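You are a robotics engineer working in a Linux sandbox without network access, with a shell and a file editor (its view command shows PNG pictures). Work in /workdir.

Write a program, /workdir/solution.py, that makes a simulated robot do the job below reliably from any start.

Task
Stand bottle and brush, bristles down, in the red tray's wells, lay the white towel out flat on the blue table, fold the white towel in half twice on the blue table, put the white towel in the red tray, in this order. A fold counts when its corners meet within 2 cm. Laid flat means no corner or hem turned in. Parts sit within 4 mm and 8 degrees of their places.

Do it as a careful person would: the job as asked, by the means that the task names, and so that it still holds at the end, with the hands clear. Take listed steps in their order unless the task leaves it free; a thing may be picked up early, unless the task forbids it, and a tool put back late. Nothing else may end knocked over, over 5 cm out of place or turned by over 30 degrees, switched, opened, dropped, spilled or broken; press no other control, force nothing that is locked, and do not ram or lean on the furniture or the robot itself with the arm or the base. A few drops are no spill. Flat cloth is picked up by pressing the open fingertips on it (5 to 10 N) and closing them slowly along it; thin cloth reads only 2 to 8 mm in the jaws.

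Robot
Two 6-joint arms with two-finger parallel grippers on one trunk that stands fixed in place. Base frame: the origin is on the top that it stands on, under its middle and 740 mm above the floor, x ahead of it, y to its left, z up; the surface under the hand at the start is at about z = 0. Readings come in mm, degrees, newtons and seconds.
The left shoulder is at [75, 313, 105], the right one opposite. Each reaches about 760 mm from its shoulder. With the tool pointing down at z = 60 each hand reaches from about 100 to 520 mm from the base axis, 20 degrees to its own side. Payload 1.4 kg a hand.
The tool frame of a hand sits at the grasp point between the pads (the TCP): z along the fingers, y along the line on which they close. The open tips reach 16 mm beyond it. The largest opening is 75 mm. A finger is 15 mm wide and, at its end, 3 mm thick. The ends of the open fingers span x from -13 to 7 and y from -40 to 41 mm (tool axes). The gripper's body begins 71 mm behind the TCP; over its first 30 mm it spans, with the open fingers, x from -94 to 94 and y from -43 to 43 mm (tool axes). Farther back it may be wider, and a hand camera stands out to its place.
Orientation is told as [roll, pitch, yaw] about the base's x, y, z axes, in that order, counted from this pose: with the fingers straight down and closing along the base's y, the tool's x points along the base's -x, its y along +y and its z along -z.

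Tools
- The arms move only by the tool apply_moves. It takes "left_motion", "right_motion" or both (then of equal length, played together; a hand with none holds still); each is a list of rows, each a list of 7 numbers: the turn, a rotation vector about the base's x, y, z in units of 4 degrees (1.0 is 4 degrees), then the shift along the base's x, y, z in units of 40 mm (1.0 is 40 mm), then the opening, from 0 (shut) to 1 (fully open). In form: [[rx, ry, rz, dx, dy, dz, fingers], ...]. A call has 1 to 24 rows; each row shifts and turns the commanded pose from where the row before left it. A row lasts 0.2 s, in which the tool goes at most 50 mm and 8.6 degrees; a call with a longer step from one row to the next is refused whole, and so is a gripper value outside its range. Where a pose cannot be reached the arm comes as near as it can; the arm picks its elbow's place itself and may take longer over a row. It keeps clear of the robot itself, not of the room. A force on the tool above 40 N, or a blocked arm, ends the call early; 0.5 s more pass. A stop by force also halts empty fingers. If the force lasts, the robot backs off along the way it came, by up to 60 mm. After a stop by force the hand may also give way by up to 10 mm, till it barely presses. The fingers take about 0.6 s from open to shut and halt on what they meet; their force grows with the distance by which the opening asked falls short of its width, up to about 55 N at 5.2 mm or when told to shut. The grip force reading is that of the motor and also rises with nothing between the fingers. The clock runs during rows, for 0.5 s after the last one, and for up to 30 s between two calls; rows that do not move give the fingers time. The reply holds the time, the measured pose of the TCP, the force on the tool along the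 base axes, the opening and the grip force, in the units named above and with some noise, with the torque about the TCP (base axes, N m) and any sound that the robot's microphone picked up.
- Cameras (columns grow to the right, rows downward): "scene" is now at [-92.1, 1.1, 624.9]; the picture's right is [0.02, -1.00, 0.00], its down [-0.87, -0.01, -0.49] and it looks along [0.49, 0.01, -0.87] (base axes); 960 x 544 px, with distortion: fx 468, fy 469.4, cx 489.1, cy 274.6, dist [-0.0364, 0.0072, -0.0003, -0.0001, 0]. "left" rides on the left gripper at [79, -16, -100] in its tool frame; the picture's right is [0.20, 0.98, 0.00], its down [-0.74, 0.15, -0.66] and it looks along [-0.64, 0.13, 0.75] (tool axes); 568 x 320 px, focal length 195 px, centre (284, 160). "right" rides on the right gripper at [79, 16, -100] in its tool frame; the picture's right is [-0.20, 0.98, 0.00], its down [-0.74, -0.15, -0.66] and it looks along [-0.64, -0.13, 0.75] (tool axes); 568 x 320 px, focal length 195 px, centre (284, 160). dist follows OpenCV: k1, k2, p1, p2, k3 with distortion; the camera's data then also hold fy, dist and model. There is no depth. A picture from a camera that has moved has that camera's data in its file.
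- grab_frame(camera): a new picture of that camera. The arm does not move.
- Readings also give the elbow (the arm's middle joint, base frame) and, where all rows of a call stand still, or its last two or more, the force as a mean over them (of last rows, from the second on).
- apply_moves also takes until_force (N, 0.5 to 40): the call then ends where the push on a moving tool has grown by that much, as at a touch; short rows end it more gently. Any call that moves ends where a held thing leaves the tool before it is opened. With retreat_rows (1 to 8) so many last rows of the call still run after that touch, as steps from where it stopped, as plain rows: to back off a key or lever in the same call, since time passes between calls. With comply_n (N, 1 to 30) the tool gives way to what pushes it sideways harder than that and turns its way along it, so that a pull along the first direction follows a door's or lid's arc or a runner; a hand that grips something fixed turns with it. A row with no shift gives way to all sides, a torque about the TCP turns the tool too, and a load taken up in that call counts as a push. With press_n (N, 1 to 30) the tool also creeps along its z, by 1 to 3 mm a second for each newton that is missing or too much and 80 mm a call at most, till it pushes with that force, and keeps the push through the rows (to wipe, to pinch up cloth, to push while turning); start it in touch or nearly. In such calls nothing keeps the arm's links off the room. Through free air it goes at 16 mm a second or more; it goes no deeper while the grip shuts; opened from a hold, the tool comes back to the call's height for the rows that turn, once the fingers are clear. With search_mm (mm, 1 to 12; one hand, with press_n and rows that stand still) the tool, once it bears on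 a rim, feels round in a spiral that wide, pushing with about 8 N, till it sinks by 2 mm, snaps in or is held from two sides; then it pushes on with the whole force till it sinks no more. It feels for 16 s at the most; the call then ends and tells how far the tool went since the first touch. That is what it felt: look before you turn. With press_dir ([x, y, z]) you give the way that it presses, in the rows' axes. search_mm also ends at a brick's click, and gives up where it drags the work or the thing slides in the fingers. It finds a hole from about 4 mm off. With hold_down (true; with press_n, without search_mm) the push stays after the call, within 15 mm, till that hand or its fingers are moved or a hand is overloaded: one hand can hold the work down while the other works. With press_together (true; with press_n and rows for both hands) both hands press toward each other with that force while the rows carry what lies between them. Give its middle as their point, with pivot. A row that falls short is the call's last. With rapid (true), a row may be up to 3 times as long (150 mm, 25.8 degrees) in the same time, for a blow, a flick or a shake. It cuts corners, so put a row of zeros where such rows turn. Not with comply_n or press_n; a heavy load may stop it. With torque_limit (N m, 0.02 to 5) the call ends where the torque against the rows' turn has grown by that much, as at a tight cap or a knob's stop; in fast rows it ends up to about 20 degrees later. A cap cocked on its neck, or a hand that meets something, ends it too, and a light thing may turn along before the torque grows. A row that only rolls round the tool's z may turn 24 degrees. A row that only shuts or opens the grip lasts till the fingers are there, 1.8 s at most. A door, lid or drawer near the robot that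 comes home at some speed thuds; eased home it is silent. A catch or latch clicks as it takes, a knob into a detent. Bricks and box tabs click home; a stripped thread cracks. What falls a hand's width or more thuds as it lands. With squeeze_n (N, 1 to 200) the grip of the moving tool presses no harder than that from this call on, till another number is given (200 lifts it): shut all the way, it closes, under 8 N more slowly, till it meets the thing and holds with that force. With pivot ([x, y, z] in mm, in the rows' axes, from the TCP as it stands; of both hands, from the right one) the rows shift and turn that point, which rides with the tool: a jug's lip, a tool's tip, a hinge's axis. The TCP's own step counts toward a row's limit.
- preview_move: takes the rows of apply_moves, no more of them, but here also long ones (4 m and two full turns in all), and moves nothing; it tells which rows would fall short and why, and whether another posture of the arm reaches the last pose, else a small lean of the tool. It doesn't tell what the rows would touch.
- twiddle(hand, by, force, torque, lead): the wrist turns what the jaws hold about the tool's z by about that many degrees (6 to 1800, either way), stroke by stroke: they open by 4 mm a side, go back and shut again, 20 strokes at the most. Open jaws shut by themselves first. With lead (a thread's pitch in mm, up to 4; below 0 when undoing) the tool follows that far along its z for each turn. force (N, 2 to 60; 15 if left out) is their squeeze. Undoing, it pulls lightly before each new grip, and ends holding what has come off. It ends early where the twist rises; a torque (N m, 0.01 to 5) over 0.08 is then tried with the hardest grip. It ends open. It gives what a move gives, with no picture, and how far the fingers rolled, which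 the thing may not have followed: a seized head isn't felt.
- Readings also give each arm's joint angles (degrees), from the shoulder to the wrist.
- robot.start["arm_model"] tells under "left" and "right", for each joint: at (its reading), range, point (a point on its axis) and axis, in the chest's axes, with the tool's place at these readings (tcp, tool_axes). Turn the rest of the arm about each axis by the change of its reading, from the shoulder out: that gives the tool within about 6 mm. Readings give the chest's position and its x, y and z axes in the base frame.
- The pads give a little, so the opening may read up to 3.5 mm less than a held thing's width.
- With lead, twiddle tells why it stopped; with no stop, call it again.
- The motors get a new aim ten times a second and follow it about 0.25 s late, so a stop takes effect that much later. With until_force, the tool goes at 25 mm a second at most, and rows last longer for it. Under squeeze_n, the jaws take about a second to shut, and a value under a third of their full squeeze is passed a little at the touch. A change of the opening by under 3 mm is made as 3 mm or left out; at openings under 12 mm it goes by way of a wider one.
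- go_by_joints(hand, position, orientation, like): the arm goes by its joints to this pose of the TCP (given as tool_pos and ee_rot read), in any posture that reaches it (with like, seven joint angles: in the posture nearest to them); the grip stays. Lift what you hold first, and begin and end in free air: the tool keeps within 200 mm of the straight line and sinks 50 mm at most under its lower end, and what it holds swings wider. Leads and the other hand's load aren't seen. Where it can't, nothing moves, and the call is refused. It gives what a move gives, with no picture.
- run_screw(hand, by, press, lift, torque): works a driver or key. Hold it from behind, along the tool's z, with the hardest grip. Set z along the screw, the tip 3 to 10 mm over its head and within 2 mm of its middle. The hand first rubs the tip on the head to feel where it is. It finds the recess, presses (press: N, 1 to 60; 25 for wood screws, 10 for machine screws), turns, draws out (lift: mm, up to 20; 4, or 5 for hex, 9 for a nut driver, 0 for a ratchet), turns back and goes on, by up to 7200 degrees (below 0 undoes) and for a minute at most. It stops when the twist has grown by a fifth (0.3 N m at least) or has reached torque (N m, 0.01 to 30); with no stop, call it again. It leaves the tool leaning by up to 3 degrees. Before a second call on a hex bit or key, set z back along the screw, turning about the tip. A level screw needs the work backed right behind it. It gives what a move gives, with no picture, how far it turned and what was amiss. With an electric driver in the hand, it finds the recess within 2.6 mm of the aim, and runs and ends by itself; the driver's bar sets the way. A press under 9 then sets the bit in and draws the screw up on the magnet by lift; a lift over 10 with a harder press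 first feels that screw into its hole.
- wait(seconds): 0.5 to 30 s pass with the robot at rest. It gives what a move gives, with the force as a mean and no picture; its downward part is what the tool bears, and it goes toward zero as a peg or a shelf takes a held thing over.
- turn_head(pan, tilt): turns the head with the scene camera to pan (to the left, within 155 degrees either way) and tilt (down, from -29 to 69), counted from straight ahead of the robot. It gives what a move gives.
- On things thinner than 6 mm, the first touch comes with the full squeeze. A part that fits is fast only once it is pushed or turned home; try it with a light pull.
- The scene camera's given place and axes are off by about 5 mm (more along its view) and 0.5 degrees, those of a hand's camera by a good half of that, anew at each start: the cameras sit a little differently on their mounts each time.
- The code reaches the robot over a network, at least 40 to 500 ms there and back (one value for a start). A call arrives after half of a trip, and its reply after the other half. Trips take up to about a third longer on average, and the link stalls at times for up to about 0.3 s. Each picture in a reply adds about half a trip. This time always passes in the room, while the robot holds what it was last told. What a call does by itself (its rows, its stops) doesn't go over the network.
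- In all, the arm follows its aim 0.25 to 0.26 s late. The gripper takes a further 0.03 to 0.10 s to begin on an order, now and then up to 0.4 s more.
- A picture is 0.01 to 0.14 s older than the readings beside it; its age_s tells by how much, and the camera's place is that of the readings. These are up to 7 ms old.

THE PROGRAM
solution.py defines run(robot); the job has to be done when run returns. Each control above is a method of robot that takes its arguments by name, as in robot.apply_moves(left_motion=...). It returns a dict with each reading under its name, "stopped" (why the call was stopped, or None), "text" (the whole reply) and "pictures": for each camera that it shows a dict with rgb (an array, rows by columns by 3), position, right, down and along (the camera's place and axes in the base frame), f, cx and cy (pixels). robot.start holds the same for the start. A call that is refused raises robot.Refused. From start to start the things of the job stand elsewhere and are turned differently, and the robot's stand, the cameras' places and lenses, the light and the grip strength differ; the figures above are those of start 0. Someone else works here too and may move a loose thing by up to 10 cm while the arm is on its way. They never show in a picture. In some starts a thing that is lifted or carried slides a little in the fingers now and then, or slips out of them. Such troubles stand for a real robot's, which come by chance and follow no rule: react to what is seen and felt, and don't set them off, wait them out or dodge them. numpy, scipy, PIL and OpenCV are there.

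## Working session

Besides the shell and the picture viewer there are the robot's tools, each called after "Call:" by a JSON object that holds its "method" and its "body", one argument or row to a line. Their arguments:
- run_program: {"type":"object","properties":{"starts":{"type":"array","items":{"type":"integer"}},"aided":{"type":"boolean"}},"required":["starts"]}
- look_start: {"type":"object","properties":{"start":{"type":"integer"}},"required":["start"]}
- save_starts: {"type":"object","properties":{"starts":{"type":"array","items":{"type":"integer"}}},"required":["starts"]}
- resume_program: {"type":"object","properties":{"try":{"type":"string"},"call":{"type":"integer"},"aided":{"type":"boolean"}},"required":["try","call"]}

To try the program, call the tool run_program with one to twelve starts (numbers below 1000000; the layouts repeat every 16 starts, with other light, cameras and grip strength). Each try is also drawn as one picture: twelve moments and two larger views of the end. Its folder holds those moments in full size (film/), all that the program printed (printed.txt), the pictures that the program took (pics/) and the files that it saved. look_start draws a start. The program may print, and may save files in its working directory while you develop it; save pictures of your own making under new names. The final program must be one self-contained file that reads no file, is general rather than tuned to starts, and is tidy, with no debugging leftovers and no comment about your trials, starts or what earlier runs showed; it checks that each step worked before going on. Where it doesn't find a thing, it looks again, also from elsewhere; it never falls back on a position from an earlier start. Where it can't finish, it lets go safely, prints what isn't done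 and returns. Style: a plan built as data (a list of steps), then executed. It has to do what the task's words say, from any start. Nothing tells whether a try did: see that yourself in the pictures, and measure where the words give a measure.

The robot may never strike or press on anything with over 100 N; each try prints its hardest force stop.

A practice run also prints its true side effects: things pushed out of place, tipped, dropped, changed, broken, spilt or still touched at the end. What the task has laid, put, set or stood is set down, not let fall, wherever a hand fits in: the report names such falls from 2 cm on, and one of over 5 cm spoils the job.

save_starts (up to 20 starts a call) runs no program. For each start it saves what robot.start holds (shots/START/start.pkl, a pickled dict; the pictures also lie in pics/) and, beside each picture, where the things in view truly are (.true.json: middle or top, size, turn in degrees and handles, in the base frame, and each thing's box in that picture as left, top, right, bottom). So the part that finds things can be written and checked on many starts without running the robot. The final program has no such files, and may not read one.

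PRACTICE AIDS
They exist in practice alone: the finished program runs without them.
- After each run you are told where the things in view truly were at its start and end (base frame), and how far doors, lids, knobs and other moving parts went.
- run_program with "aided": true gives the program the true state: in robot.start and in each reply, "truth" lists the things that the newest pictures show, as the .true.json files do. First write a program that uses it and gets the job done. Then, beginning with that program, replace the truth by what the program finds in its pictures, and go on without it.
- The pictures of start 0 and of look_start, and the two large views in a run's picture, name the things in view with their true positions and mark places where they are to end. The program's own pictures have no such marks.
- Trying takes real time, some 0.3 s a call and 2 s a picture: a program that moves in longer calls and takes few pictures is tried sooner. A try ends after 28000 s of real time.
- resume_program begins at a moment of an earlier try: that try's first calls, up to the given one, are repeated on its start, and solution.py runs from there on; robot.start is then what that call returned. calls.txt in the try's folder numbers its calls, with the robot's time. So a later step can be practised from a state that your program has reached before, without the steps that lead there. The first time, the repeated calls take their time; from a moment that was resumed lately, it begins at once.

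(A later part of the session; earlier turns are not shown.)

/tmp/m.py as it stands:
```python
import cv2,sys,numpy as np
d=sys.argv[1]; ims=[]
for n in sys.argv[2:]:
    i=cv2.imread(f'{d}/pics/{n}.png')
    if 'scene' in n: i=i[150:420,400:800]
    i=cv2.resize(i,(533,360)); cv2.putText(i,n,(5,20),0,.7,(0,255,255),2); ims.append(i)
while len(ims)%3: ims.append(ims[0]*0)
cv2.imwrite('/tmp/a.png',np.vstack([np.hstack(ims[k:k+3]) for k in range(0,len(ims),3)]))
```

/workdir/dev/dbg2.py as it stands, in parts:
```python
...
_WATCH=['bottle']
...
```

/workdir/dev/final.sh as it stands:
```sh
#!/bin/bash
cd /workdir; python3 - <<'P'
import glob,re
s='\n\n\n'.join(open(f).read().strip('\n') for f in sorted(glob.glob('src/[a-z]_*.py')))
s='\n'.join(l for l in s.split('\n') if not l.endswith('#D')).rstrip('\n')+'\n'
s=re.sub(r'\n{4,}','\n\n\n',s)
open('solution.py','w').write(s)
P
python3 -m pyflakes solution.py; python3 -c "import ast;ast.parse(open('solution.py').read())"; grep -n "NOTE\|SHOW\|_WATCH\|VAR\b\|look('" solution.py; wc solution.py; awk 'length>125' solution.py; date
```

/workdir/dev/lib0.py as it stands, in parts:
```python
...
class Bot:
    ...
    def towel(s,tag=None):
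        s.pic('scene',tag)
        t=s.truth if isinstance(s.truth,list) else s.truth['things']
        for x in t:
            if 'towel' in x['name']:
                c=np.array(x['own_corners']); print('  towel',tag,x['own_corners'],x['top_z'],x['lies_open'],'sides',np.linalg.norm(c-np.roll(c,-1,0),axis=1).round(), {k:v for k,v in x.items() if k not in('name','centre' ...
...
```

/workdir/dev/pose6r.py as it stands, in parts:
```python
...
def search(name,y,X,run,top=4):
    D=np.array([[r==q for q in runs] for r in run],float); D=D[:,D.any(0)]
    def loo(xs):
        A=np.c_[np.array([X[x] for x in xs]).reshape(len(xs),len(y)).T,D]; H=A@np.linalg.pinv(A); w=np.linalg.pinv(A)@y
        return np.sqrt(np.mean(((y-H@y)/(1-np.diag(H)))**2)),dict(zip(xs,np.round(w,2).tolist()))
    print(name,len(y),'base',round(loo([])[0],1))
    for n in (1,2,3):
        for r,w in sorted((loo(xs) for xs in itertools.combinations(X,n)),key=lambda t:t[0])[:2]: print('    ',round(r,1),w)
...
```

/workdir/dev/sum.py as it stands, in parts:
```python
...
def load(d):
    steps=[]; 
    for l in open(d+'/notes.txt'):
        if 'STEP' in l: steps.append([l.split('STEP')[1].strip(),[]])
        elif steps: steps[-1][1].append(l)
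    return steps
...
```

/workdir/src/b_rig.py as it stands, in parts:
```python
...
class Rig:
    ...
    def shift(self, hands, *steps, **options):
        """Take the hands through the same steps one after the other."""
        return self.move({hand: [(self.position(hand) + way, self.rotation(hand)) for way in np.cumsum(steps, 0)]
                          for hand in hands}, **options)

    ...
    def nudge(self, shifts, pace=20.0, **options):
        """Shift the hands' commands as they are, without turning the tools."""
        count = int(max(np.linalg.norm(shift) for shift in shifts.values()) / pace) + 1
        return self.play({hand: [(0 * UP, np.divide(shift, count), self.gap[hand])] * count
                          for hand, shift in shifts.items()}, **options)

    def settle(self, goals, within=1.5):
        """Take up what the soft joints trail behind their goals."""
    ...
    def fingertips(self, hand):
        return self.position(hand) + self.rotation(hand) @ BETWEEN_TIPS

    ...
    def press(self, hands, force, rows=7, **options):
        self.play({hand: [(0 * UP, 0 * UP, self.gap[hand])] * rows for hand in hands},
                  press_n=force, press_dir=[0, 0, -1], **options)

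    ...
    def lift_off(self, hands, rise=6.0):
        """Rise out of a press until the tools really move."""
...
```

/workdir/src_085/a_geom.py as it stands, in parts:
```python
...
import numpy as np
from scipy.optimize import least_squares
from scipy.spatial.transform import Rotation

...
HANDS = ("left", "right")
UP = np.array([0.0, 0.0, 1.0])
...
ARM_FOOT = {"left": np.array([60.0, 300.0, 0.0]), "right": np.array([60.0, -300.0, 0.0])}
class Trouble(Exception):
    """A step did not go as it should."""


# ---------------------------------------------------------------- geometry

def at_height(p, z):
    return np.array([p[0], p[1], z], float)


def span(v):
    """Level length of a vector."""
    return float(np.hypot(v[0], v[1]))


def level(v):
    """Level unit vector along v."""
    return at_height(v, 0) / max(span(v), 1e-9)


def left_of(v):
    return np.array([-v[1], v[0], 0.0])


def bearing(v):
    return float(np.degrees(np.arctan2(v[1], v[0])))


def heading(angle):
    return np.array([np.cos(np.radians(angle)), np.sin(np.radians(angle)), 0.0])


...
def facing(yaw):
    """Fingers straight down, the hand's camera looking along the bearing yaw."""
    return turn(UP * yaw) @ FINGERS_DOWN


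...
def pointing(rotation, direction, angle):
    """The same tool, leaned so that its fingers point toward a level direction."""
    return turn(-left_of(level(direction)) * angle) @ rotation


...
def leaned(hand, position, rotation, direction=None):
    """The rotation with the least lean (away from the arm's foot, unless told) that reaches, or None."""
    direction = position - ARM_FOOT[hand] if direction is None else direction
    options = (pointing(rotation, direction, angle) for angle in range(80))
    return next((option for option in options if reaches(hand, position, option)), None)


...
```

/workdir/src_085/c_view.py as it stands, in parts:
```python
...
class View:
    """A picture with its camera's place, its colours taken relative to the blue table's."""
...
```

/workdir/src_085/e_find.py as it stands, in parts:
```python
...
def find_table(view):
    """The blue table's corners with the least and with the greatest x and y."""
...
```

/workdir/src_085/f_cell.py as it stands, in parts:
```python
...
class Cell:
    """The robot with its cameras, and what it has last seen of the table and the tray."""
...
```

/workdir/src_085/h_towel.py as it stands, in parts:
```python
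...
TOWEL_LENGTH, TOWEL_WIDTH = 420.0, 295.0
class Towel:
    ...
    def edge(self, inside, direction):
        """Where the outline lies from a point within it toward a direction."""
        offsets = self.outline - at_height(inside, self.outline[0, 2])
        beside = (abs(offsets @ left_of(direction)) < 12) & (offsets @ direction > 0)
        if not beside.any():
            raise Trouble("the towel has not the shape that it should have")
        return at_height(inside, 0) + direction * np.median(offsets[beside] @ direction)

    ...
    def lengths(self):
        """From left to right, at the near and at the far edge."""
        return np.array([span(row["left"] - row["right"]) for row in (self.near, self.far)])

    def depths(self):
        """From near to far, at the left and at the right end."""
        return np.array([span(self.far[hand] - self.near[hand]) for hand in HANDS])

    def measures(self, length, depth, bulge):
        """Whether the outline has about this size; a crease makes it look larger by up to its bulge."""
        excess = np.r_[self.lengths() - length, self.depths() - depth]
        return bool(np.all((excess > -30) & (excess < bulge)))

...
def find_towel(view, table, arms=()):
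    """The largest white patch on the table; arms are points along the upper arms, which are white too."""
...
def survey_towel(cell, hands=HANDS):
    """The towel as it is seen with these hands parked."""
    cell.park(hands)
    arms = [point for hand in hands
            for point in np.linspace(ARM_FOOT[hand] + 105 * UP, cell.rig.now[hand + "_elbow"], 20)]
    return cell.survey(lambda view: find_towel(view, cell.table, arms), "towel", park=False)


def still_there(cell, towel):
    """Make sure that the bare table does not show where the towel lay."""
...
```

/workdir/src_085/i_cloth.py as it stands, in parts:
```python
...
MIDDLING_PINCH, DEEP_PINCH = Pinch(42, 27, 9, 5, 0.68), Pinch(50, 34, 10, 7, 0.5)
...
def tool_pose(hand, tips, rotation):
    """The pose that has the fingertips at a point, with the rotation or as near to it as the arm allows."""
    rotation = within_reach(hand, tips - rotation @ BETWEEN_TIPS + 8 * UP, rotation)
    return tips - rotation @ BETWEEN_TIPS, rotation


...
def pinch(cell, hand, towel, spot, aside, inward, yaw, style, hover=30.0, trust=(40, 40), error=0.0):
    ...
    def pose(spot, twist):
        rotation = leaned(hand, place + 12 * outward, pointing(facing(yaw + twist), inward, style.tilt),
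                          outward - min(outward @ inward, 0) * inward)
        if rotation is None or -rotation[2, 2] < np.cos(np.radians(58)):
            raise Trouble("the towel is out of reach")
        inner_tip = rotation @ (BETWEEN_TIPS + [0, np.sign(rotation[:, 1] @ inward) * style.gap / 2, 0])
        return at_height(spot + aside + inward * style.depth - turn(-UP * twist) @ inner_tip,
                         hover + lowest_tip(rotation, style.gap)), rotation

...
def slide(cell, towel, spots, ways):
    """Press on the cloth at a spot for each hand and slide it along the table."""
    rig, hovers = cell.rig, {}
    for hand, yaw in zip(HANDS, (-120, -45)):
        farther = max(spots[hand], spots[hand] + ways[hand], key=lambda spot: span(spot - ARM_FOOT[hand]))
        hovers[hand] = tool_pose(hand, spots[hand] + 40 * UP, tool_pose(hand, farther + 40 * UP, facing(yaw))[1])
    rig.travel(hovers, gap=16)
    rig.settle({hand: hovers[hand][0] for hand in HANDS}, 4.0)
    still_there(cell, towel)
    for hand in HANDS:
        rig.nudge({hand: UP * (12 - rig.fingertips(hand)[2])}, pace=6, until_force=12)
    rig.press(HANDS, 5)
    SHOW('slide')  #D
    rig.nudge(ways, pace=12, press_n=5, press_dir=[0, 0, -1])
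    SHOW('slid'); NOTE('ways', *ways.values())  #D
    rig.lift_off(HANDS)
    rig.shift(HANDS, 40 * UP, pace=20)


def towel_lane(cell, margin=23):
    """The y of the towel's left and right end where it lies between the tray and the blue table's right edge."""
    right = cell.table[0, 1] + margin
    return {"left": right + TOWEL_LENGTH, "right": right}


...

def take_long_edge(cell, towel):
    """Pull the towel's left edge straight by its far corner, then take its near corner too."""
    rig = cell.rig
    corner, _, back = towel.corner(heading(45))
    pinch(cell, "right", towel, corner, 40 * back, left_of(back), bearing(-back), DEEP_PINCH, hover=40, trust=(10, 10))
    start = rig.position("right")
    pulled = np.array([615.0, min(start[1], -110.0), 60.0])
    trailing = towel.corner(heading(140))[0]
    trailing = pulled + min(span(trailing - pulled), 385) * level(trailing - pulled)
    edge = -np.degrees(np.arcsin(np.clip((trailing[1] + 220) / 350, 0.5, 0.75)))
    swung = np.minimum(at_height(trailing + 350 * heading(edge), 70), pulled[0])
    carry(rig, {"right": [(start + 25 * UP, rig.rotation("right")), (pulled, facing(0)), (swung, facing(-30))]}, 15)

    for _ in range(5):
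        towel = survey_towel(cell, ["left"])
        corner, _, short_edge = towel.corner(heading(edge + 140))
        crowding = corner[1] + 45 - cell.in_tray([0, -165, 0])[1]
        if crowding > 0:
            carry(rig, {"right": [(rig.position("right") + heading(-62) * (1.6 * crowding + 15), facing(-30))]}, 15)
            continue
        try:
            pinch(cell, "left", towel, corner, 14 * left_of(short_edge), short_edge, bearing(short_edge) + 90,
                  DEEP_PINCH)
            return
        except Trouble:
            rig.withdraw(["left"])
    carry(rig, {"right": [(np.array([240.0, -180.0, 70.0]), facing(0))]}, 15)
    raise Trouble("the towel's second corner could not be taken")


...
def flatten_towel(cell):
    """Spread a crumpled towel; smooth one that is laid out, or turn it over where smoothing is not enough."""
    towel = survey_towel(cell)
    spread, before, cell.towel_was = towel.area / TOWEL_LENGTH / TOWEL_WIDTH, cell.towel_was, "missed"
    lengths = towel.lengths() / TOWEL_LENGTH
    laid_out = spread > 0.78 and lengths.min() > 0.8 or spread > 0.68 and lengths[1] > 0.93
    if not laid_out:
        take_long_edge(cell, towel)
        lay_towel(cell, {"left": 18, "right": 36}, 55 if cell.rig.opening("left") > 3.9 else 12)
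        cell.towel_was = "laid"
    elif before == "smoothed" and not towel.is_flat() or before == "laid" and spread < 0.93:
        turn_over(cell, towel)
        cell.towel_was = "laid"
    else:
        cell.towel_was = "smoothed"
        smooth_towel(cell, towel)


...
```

View /workdir/runs/073_start152/film.png

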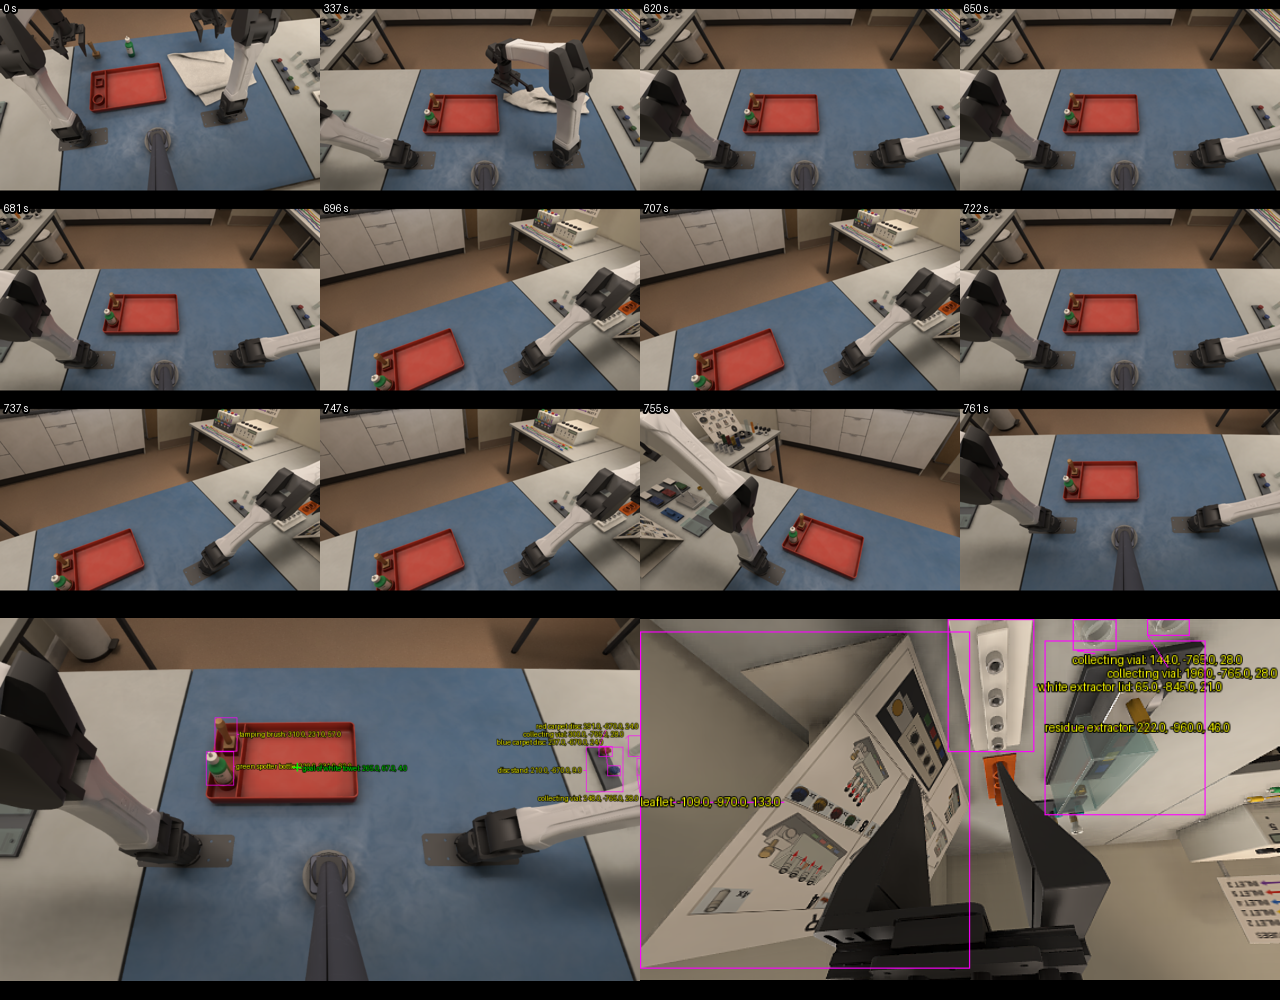

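```bash
cd /workdir; cat dev/s2.py; python3 dev/s2.py 080 081 082 083 084 2>&1 | tail -50; ls runs | tail -45 | tr '\n' ' '
```

```text
import sys; sys.path.insert(0,'/workdir/dev')
from f2data import *
S=[];A=[];Z=[]
for run,d,a,b,E,ls,o in cases(sys.argv[1:]):
    if E is None or sp(b)>40: continue
    r=(b-b[0])[:,:2]; e=(E-E[0])[:,:2]
    N=open(d+'/notes.txt').read(); cr=re.findall(r' crease .* (o\S+ g\S+)',N); more=re.findall(r' more (\S+)',N)
    print(run,d.split('start')[1],'F2',r[1],r[2],r[3],'shift',(e-r)[1],(e-r)[2],(e-r)[3],'S',round(sp(b)),round(sp(E)),cr,more[-1:], 'z',E[:,2])
    S.append((e-r)[1:].ravel()); A.append(r[1:].ravel()); Z.append(e[1:].ravel())
for n,v in (('F2',A),('shift',S),('end',Z)): print(n,np.mean(v,0),np.std(v,0))
080 177 F2 [ 0. -6.] [-14.  -7.] [-15.   3.] shift [-1.  2.] [2. 5.] [4. 0.] S 17 12 ['o9.0 g57.8'] ['0.0'] z [ 9. 14. 18. 27.]
080 181 F2 [ 6. -4.] [-4. -6.] [1. 9.] shift [-1.  3.] [6. 9.] [5. 8.] S 16 18 ['o8.7 g51.0'] ['8.0'] z [ 7. 13. 19. 29.]
080 182 F2 [ 1. -2.] [ 2. -3.] [-2.  4.] shift [-2. -5.] [2. 5.] [3. 2.] S 8 13 ['o8.6 g50.5'] ['10.0'] z [ 7. 12. 18. 24.]
080 184 F2 [ 1. -8.] [ 2. -5.] [-7.  3.] shift [-2. -5.] [ 1. -1.] [ 3. -6.] S 14 13 ['o9.0 g54.7'] ['20.0'] z [ 7. 12. 17. 28.]
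080 185 F2 [ 1. -5.] [ 1. -3.] [-4.  4.] shift [-1. -2.] [1. 9.] [ 5. 11.] S 10 22 ['o8.7 g46.8'] ['38.0'] z [ 7. 14. 19. 25.]
080 186 F2 [ 5. -5.] [  3. -12.] [ 5. -1.] shift [-1. -3.] [6. 9.] [7. 8.] S 12 17 ['o7.8 g51.2'] ['26.0'] z [ 7. 13. 16. 26.]
080 187 F2 [-5. -4.] [-2. -8.] [-7. -1.] shift [-3. -3.] [-1. -1.] [ 3. -3.] S 9 11 ['o7.7 g52.3'] ['12.0'] z [ 8. 12. 17. 24.]
080 189 F2 [ 2. -7.] [ 0. -8.] [-8. -4.] shift [-2. -5.] [1. 0.] [8. 0.] S 10 12 ['o8.1 g30.6'] ['16.0'] z [ 7. 19. 27. 32.]
080 190 F2 [2. 1.] [-8. -6.] [-7.  3.] shift [-2. -5.] [2. 1.] [4. 1.] S 12 9 ['o8.1 g58.6'] ['0.0'] z [ 7. 12. 18. 24.]
080 191 F2 [ 2. -6.] [13.  1.] [8. 6.] shift [-1. -4.] [-2.  5.] [3. 0.] S 13 19 ['o8.6 g49.9'] ['30.0'] z [ 7. 13. 14. 21.]
083 164 F2 [-5. -4.] [-5. -7.] [-1.  3.] shift [-4. -4.] [ 4. 11.] [ 4. 10.] S 11 24 ['o8.7 g46.5'] ['0.0'] z [ 8. 13. 18. 22.]
083 176 F2 [ 3. -6.] [  2. -13.] [-1. -4.] shift [-2. -5.] [1. 3.] [ 1. -2.] S 13 11 ['o8.6 g54.8'] ['10.0'] z [ 7. 11. 17. 25.]
083 178 F2 [ 0. -5.] [-3. -7.] [-4. -3.] shift [-3. -1.] [-2.  4.] [ 2. -1.] S 8 7 ['o8.7 g52.2'] ['14.0'] z [ 7. 13. 19. 24.]
083 179 F2 [ 2. -8.] [-12. -12.] [-5. -5.] shift [-1. -3.] [5. 1.] [8. 2.] S 17 13 ['o9.0 g52.1'] ['0.0'] z [ 7. 12. 17. 23.]
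083 180 F2 [ 0. -6.] [ -3. -10.] [-5. -4.] shift [-1. -1.] [1. 6.] [6. 7.] S 10 10 ['o8.2 g49.8'] ['0.0'] z [ 7. 12. 18. 26.]
083 183 F2 [ 3. -6.] [ 3. -7.] [-1.  1.] shift [-2. -4.] [ 2. -2.] [6. 0.] S 9 12 ['o8.2 g52.0'] ['22.0'] z [ 7. 11. 17. 26.]
083 188 F2 [ 0. -1.] [-2. -6.] [-14.  -3.] shift [ 0. -6.] [0. 0.] [ 4. -2.] S 14 11 ['o9.5 g51.6'] ['0.0'] z [ 7. 12. 17. 29.]
083 193 F2 [ 3. -5.] [ -4. -11.] [-5. -2.] shift [-1. -3.] [6. 4.] [6. 1.] S 12 8 ['o8.4 g58.3'] ['0.0'] z [ 7. 11. 17. 27.]
083 197 F2 [ 0. -4.] [-16. -13.] [-12.  -4.] shift [0. 0.] [0. 1.] [ 4. -1.] S 21 20 ['o8.4 g53.5'] ['6.0'] z [ 7. 16. 16. 28.]
083 198 F2 [ -2. -10.] [-4. -9.] [-10.  -7.] shift [ 1. -5.] [4. 2.] [8. 0.] S 12 15 ['o8.6 g53.8'] ['16.0'] z [ 7. 10. 17. 25.]
F2 [ 0.9 -5.  -2.5 -7.6 -4.7 -0.1] [2.7 2.4 6.4 3.5 5.6 4.2]
shift [-1.4 -3.   1.9  3.5  4.7  1.8] [1.1 2.4 2.4 3.7 2.  4.5]
end [-0.5 -8.  -0.6 -4.   0.   1.6] [3.2 3.3 6.3 5.5 5.8 7. ]
079_start173 079_start174 079_start175 080_start177 080_start178 080_start179 080_start181 080_start182 080_start184 080_start185 080_start186 080_start187 080_start189 080_start190 080_start191 081_start167 081_start179 082_start174 082_start179 083_start164 083_start176 083_start178 083_start179 083_start180 083_start183 083_start188 083_start191 083_start193 083_start197 083_start198 083_start200 084_start164 084_start167 085_start224 085_start225 085_start226 085_start227 085_start228 085_start229 085_start230 085_start231 085_start232 085_start235 085_start238 085_start239 
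```

```bash
cd /workdir; for r in 080_start177 083_start176 084_start164 085_start224; do grep -n "target = " runs/$r/solution.py; done; cat dev/f2data.py; python3 /tmp/m.py runs/085_start226 $(ls runs/085_start226/pics | grep png | tail -9 | sed 's/.png//')
```

```text
1479:    target = rig.fingertips("right") - behind * ahead + (beyond - 9) * across
1488:    target = at_height(target + (behind - 2) * ahead + 0.6 * lean * (ahead + across), top + 15)
1486:    target = rig.fingertips("right") - behind * ahead + (beyond - 6.5) * across
1495:    target = at_height(target + (behind - 1.5) * ahead + lean * across, top + 15)
1491:    target = at_height(rig.fingertips("right") + (grip + 3 - behind) * ahead + (beyond - 6.5) * across, top + 15)
1499:    target = target + lean * across
1463:    target = at_height(rig.fingertips("right") + (grip + 3 - behind) * ahead + (beyond - 6.5) * across, top + 15)
1470:    target = target + lean * across
import sys,re,glob,ast,itertools,numpy as np
np.set_printoptions(suppress=True,precision=1,linewidth=200)
def cs(l):
    m=re.search(r'(\[\[.*\]\]) top (\S+)',l)
    return np.array(ast.literal_eval(m.group(1)),float) if m else None
def steps(d):
    S=[]
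    for l in open(d+'/notes.txt'):
        if 'STEP' in l: S.append([l.split('STEP')[1].strip(),[]])
        elif S: S[-1][1].append(l)
    return S
def sp(c): return max(np.hypot(*(p-q)[:2]) for p,q in itertools.combinations(c,2))
def cases(runs):
  for run in runs:
    for d in sorted(glob.glob(f'/workdir/runs/{run}_start*'),key=lambda d:int(d.split('start')[1])):
        S=steps(d); f2=[ls for n,ls in S if n=='fold_across']
        if len(f2)!=1 or not any(' over ' in l for l in f2[0]): continue
        L=[cs(l) for l in f2[0] if ' scene' in l and cs(l) is not None]
        if not L: continue
        a,b=L[0],L[-1]; o=[1,0,3,2] if a[1][2]<a[0][2] else [0,1,2,3]
        st=[ls for n,ls in S if n=='stow_towel']; E=None
        if len(st)==1 and run!='073':
            E=[cs(l) for l in st[0] if ' scene' in l and cs(l) is not None][-1][o]
        yield run,d,a[o],b[o],E,f2[0],o
if __name__=='__main__':
    rng=np.random.default_rng(0); R=[]; shifts=[]
    C=list(cases(sys.argv[1:]))
    shifts=[(E-E[0]-(b-b[0]))[:,:2] for *_,a,b,E,ls,o in C if E is not None]
    for run,d,a,b,E,ls,o in C:
        r=(b-b[0])[:,:2]; R.append(r)
        print(run,d.split('start')[1].rjust(3),'before R',(a[1]-a[0])[:2],'L',(a[2]-a[3])[:2],'after R',r[1],'L',r[2]-r[3],'gain',(r[2]-r[3])[1]+(a[2]-a[3])[1],'z',b[:,2],'S',round(sp(r)),'own',round(np.hypot(*(r[2]-r[3]))))
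    top=np.array([0,0,1,1])[:,None]
    for sig in (0,2,3,4,5):
        best=[]
        for ox in (-3,-2,0):
          for oy in (-4,-2,0):
            f=[]
            for r in R:
                c=r-top*((r[2]+r[3]-r[0]-r[1])/2-[ox,oy])
                for _ in range(60):
                    q=c+top*rng.normal(0,sig,2); f.append((sp(q)>20,sp(q+shifts[rng.integers(len(shifts))])>20))
            f=np.array(f); best.append((f.any(1).mean().round(3),f.mean(0).round(3).tolist(),ox,oy))
        print(sig,min(best))
```

View /tmp/a.png

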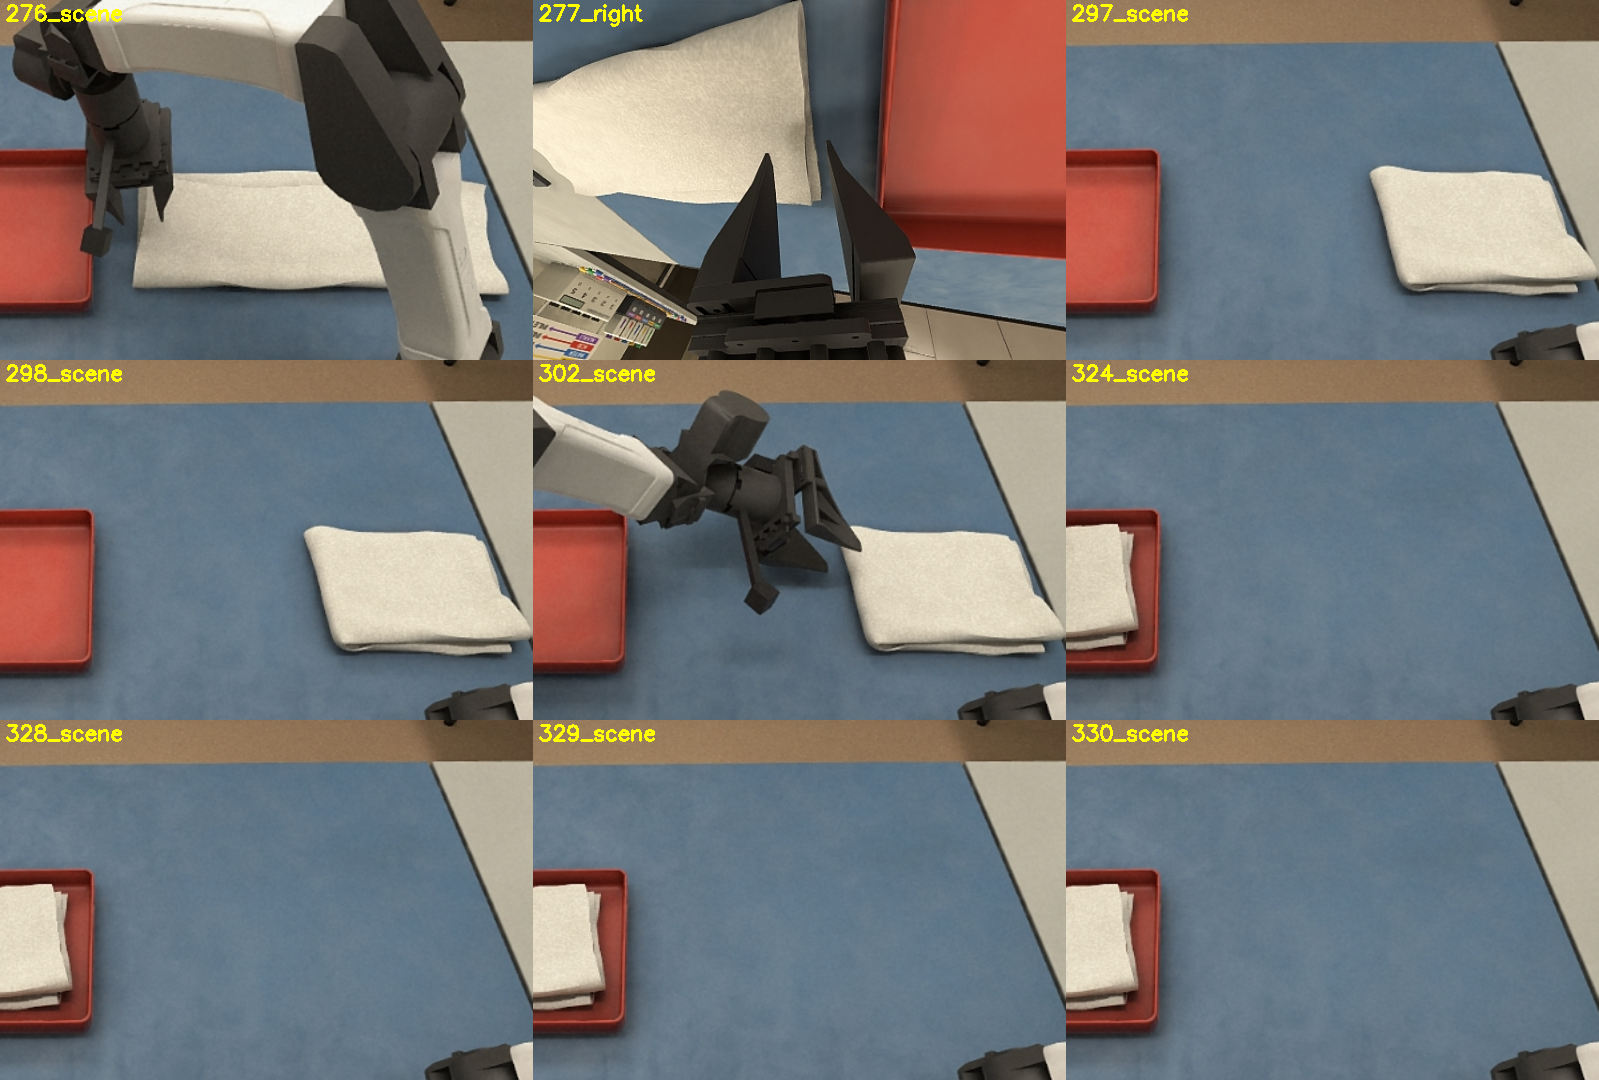

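```bash
cd /workdir; cat > /tmp/t.py <<'E'
exec(open('/workdir/dev/off.py').read())
NOTE=lambda *a:None
rows=[]
for d in sorted(glob.glob('/workdir/runs/0[4-8]*_start*')):
    try: N=open(d+'/notes.txt').read().split('\n'); P=pickle.load(open(d+'/log.pkl','rb'))
    except Exception: continue
    table=None; k=0
    L={f'{t}_{c}':(p,n) for t,c,p,n,_ in P}
    def V(key):
        p=dict(L[key][0]); p['rgb']=cv2.imread(f'{d}/{key}.png')[:,:,::-1].copy(); return View(p)
    last=None
    for i,l in enumerate(N):
        if 'STEP flatten' in l and ' look ' in N[i+1]:
            tag=N[i+1].split()[2]+'_scene'
            if table is None: table=find_table(V([q for q in L if 'scene' in q][0]))
            if table is None: continue
            n=L[tag][1]
            T=find_towel(V(tag),table,[q for h in HANDS for q in np.linspace(ARM_FOOT[h]+105*UP,n[h+'_elbow'],20)])
            if T is None: continue
            s=T.area/420/295; le=T.lengths()/420
            old=s>0.78 and le.min()>0.8 or s>0.68 and le[1]>0.93
            e=np.ptp(T.outline@T.left),np.ptp(T.outline@T.ahead)
            if last and abs(last-s)<.003: continue
            last=s
            rows.append((d[14:],k,old,round(s,2),le.round(2).tolist(),round(e[0]),round(e[1]),round(bearing(T.ahead)))); k+=1
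first=[r for r in rows if r[1]==0]
A=np.array([[r[3],r[5],r[6],r[7]] for r in first if not r[2]]); print(len(A)); np.set_printoptions(precision=2); print(np.percentile(A,[0,10,50,90,100],axis=0))
for r in first:
    if r[2] or r[5]>350: print('FIRST',r)
A=np.array([[r[3],r[5],r[6],r[7]] for r in rows if r[2]]); print(len(A)); print(np.percentile(A,[0,10,50,90,100],axis=0))
for r in rows:
    if r[1] and not r[2]: print('LATER',r)
E
time python3 /tmp/t.py
```

```text
118
[[  0.6  316.   325.   -23.  ]
 [  0.66 327.   331.   -21.  ]
 [  0.68 333.   335.5    5.  ]
 [  0.69 342.   340.    21.  ]
 [  0.71 347.   353.    22.  ]]
83
[[  0.8  408.   299.   -10.  ]
 [  0.88 415.   300.2   -8.8 ]
 [  0.97 425.   307.    -4.  ]
 [  1.01 432.8  314.8    5.  ]
 [  1.03 439.   319.    10.  ]]
LATER ('047_start107', 2, False, 0.25, [0.43, 0.47], 202, 166, -1)
LATER ('047_start109', 2, False, 0.23, [0.43, 0.51], 213, 171, 0)
LATER ('047_start109', 3, False, 0.23, [0.29, 0.33], 155, 217, 0)
LATER ('047_start96', 1, False, 0.23, [0.37, 0.44], 189, 171, 0)
LATER ('047_start96', 2, False, 0.14, [0.15, 0.24], 101, 208, 0)
LATER ('073_start152', 3, False, 0.4, [1.01, 1.02], 456, 162, -6)
LATER ('073_start152', 4, False, 0.32, [0.25, 0.37], 166, 360, 21)
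real	0m22.743s
user	0m19.503s
sys	0m4.197s
```

```bash
cd /workdir; cat > /tmp/t.py <<'E'
exec(open('/workdir/dev/off.py').read())
def ok(hand,spot,aside,inward,yaw,style,hover):
    place = at_height(spot + aside + inward * style.depth / 2, hover + 25)
    outward = level(place - ARM_FOOT[hand])
    r = leaned(hand, place + 12 * outward, pointing(facing(yaw), inward, style.tilt), outward - min(outward @ inward, 0) * inward)
    return None if r is None else round(np.degrees(np.arccos(-r[2,2])))
for b in (20,30,40,50):
  for back in (150,180,210):
    print(b,back,[ok('right',ARM_FOOT['right']+r*heading(b),40*heading(back),left_of(heading(back)),back-180,DEEP_PINCH,40) for r in range(480,660,20)])
import re
D=[]
for f in glob.glob('/workdir/runs/0[4-8]*/notes.txt'):
    s=open(f).read()
    if 'STEP flatten' in s:
        m=re.search(r'hand sees right \[\s*(\S+)\s+(\S+)',s.split('STEP flatten')[1])
        if m: D.append((round(span(np.array([float(m[1])-60,float(m[2])+300]))),float(m[1]),float(m[2])))
print(sorted(set(D))[-12:], min(D))
E
python3 /tmp/t.py
```

```text
20 150 [21, 27, 34, 42, 50, 58, 64, 71, 77]
20 180 [13, 16, 21, 25, 30, 34, 39, 43, 48]
20 210 [12, 15, 19, 23, 27, 31, 35, 39, 44]
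30 150 [30, 38, 51, 67, None, None, None, None, None]
30 180 [14, 19, 23, 29, 33, 38, 43, 48, 54]
30 210 [12, 14, 18, 23, 26, 31, 35, 38, 43]
40 150 [None, None, None, None, None, None, None, None, None]
40 180 [16, 21, 28, 33, 39, 45, 51, 57, 62]
40 210 [12, 16, 20, 23, 28, 31, 36, 40, 45]
50 150 [None, None, None, None, None, None, None, None, None]
50 180 [21, 27, 34, 42, 50, 58, 64, 71, 77]
50 210 [13, 16, 21, 25, 30, 34, 39, 43, 48]
[(546, 577.6, -124.9), (547, 521.8, -7.0), (547, 569.5, -101.0), (548, 570.9, -103.0), (549, 521.1, -2.3), (551, 584.9, -131.0), (553, 576.7, -104.0), (555, 562.9, -65.0), (555, 577.7, -100.9), (556, 576.0, -93.1), (556, 580.7, -105.0), (557, 578.6, -97.9)] (400, 414.0, -113.5)
```

```bash
cd /workdir; python3 - <<'E'
def rep(f,a,b):
    s=open(f).read(); assert s.count(a)==1,(f,a,s.count(a)); open(f,'w').write(s.replace(a,b))
rep('src/a_geom.py','from scipy.optimize import least_squares\n','')
rep('src/a_geom.py','''    """A step did not go as it should."""
''','''    """A step did not go as it should."""


class OutOfReach(Trouble):
    """A hand cannot get to a thing as it lies."""
''')
rep('src/i_cloth.py','raise Trouble("the towel is out of reach")','raise OutOfReach("the towel is out of reach")')
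rep('src/i_cloth.py','''    """Press on the cloth at a spot for each hand and slide it along the table."""
    rig, hovers = cell.rig, {}
    for hand, yaw in zip(HANDS, (-120, -45)):
        farther''','''    """Press on the cloth at a spot for one or both hands and slide it along the table."""
    rig, hands, hovers = cell.rig, list(spots), {}
    for hand in hands:
        rotation = facing(-120 if hand == "left" else -45)
        farther''')
rep('src/i_cloth.py','tool_pose(hand, farther + 40 * UP, facing(yaw))[1])','tool_pose(hand, farther + 40 * UP, rotation)[1])')
rep('src/i_cloth.py','''    rig.settle({hand: hovers[hand][0] for hand in HANDS}, 4.0)
    still_there(cell, towel)
    for hand in HANDS:
        rig.nudge({hand: UP * (12 - rig.fingertips(hand)[2])}, pace=6, until_force=12)
    rig.press(HANDS, 5)''','''    rig.settle({hand: hovers[hand][0] for hand in hands}, 4.0)
    still_there(cell, towel)
    for hand in hands:
        rig.nudge({hand: UP * (12 - rig.fingertips(hand)[2])}, pace=6, until_force=12)
    rig.press(hands, 5)''')
rep('src/i_cloth.py','''    rig.lift_off(HANDS)
    rig.shift(HANDS, 40 * UP, pace=20)''','''    rig.lift_off(hands)
    rig.shift(hands, 40 * UP, pace=20)''')
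rep('src/i_cloth.py','''def take_long_edge(cell, towel):''','''def fetch_towel(cell, towel):
    """Slide the towel, by the edge that leads, to the middle of its lane."""
    middle = at_height(towel.outline.mean(0), 0)
    way = np.array([340, sum(towel_lane(cell).values()) / 2, 0]) - middle
    slide(cell, towel, {"right": towel.edge(middle, level(way)) - 40 * level(way)}, {"right": way})


def take_long_edge(cell, towel):''')
rep('src/i_cloth.py','''    lengths = towel.lengths() / TOWEL_LENGTH
    laid_out = spread > 0.78 and lengths.min() > 0.8 or spread > 0.68 and lengths[1] > 0.93
    if not laid_out:
        take_long_edge(cell, towel)
        lay_towel''','''    if spread < 0.66 or np.ptp(towel.outline @ towel.left) < 0.89 * TOWEL_LENGTH:
        try:
            take_long_edge(cell, towel)
        except OutOfReach:
            fetch_towel(cell, towel)
            return
        lay_towel''')
rep('src/h_towel.py','''        """Whether the outline has about this size; a crease makes it look larger by up to its bulge."""
        excess = np.r_[self.lengths() - length, self.depths() - depth]
        return bool(np.all((excess > -30) & (excess < bulge)))''','''        """Whether the outline has about this size; the camera's error and a crease's bulge can make it look larger."""
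        sizes, wanted = np.r_[self.lengths(), self.depths()], np.repeat([length, depth], 2)
        return bool(np.all((sizes > wanted - 30) & (sizes < 1.04 * wanted + bulge)))''')
E
grep -n least_squares src/*.py; cat dev/p4.py; cat > dev/pfetch.py <<'E'

def run(robot):
    cell=Cell(robot); _WATCH[0]='towel'
    t=survey_towel(cell)
    m=at_height(t.outline.mean(0),0); way=np.array([70.,70,0])
    slide(cell,t,{"right":t.edge(m,level(way))-40*level(way)},{"right":way})
    t=survey_towel(cell); fetch_towel(cell,t); survey_towel(cell)
E
bash dev/mk2.sh pfetch
```

```text
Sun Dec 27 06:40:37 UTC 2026
```

Call:
{"method": "run_program", "body": {
  "starts": [3,8],
  "aided": true
}}

```text
start 3: the program ran to its end; ended at 54 s after 27 calls; force stops 0; side effects: none; picture: runs/086_start3/film.png
truly, at the start (base frame, mm): green spotter bottle middle [426.0, 75.0, 62.0], turned -162.0 degrees; tamping brush middle [414.0, 279.0, 53.0], turned -138.0 degrees; white towel middle [285.0, -236.0, 9.0], its own corners [[341.0, -310.0, 9.0], [401.0, -22.0, 18.0], [116.0, -173.0, 3.0], [222.0, -443.0, 3.0]], 67% lying open; blue table top [265.0, 10.0, 0.0], turned -90.0 degrees; red tray top [265.0, 168.0, 4.0], turned 90.0 degrees; red tray middle [265.0, 200.0, 18.0], turned 90.0 degrees; red carpet disc middle [291.0, -570.0, 24.0], turned 90.0 degrees; blue carpet disc middle [237.0, -570.0, 24.0], turned 90.0 degrees; disc stand middle [210.0, -570.0, 9.0], turned 90.0 degrees; green carpet disc middle [183.0, -570.0, 24.0], turned 90.0 degrees; collecting vial middle [300.0, -665.0, 28.0], turned 90.0 degrees; yellow carpet disc middle [129.0, -570.0, 24.0], turned 90.0 degrees; collecting vial middle [248.0, -665.0, 28.0], turned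 90.0 degrees; collecting vial middle [196.0, -665.0, 28.0], turned 90.0 degrees
truly, at the end (base frame, mm): green spotter bottle middle [426.0, 75.0, 62.0], turned -162.0 degrees; tamping brush middle [414.0, 279.0, 53.0], turned -138.0 degrees; white towel middle [341.0, -205.0, 4.0], its own corners [[425.0, -267.0, 9.0], [456.0, 25.0, 13.0], [107.0, -174.0, 3.0], [243.0, -437.0, 3.0]], 88% lying open; blue table top [265.0, 10.0, 0.0], turned -90.0 degrees; red tray top [265.0, 168.0, 4.0], turned 90.0 degrees; white extractor lid middle [65.0, -745.0, 21.0], turned 90.0 degrees; leaflet middle [-109.0, -870.0, 133.0], turned 90.0 degrees; collecting vial middle [196.0, -665.0, 28.0], turned 90.0 degrees; clear press plate middle [75.0, 830.0, 20.0], turned 90.0 degrees; residue extractor middle [222.0, -860.0, 46.0], turned 90.0 degrees; collecting vial middle [248.0, -665.0, 28.0], turned 90.0 degrees; green carpet disc middle [183.0, -570.0, 24.0], turned 90.0 degrees; plate board middle [165.0, 830.0, 9.0], turned 90.0 degrees; disc stand middle [210.0, -570.0, 9.0], turned 90.0 degrees; blue carpet disc middle [237.0, -570.0, 24.0], turned 90.0 degrees; collecting vial middle [300.0, -665.0, 28.0], turned 90.0 degrees

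start 8: the program ran to its end; ended at 53 s after 26 calls; force stops 0; side effects: none; picture: runs/086_start8/film.png
truly, at the start (base frame, mm): green spotter bottle middle [464.0, 70.0, 62.0], turned -161.0 degrees; tamping brush middle [482.0, 248.0, 53.0], turned 1.0 degrees; white towel middle [281.0, -312.0, 9.0], its own corners [[329.0, -391.0, 9.0], [418.0, -111.0, 18.0], [119.0, -232.0, 3.0], [197.0, -511.0, 3.0]], 66% lying open; blue table top [265.0, -90.0, 0.0], turned -90.0 degrees; red tray top [265.0, 68.0, 4.0], turned 90.0 degrees; red tray middle [265.0, 100.0, 18.0], turned 90.0 degrees; red carpet disc middle [291.0, -670.0, 24.0], turned 90.0 degrees; blue carpet disc middle [237.0, -670.0, 24.0], turned 90.0 degrees; disc stand middle [210.0, -670.0, 9.0], turned 90.0 degrees; green carpet disc middle [183.0, -670.0, 24.0], turned 90.0 degrees
truly, at the end (base frame, mm): green spotter bottle middle [464.0, 70.0, 62.0], turned -161.0 degrees; tamping brush middle [482.0, 248.0, 53.0], turned 1.0 degrees; white towel middle [338.0, -304.0, 4.0], its own corners [[416.0, -370.0, 9.0], [471.0, -82.0, 10.0], [108.0, -255.0, 3.0], [222.0, -528.0, 3.0]], 88% lying open; blue table top [265.0, -90.0, 0.0], turned -90.0 degrees; red tray top [265.0, 68.0, 4.0], turned 90.0 degrees; clear press plate middle [75.0, 730.0, 20.0], turned 90.0 degrees; collecting vial middle [144.0, -765.0, 28.0], turned 90.0 degrees; white extractor lid middle [65.0, -845.0, 21.0], turned 90.0 degrees; plate board middle [165.0, 730.0, 9.0], turned 90.0 degrees; collecting vial middle [196.0, -765.0, 28.0], turned 90.0 degrees; disc stand middle [210.0, -670.0, 9.0], turned 90.0 degrees; collecting vial middle [248.0, -765.0, 28.0], turned 90.0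 degrees; blue carpet disc middle [237.0, -670.0, 24.0], turned 90.0 degrees; clear press plate middle [255.0, 730.0, 20.0], turned 90.0 degrees; leaflet middle [-109.0, -970.0, 133.0], turned 90.0 degrees; collecting vial middle [300.0, -765.0, 28.0], turned 90.0 degrees
```

```bash
cd /workdir; bash dev/final.sh; awk 'length>120' solution.py; cp solution.py final_087.py; cp -r src src_087
```

```text
 1625  9917 80230 solution.py
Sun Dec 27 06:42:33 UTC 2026
python3.13: No module named pyflakes
```

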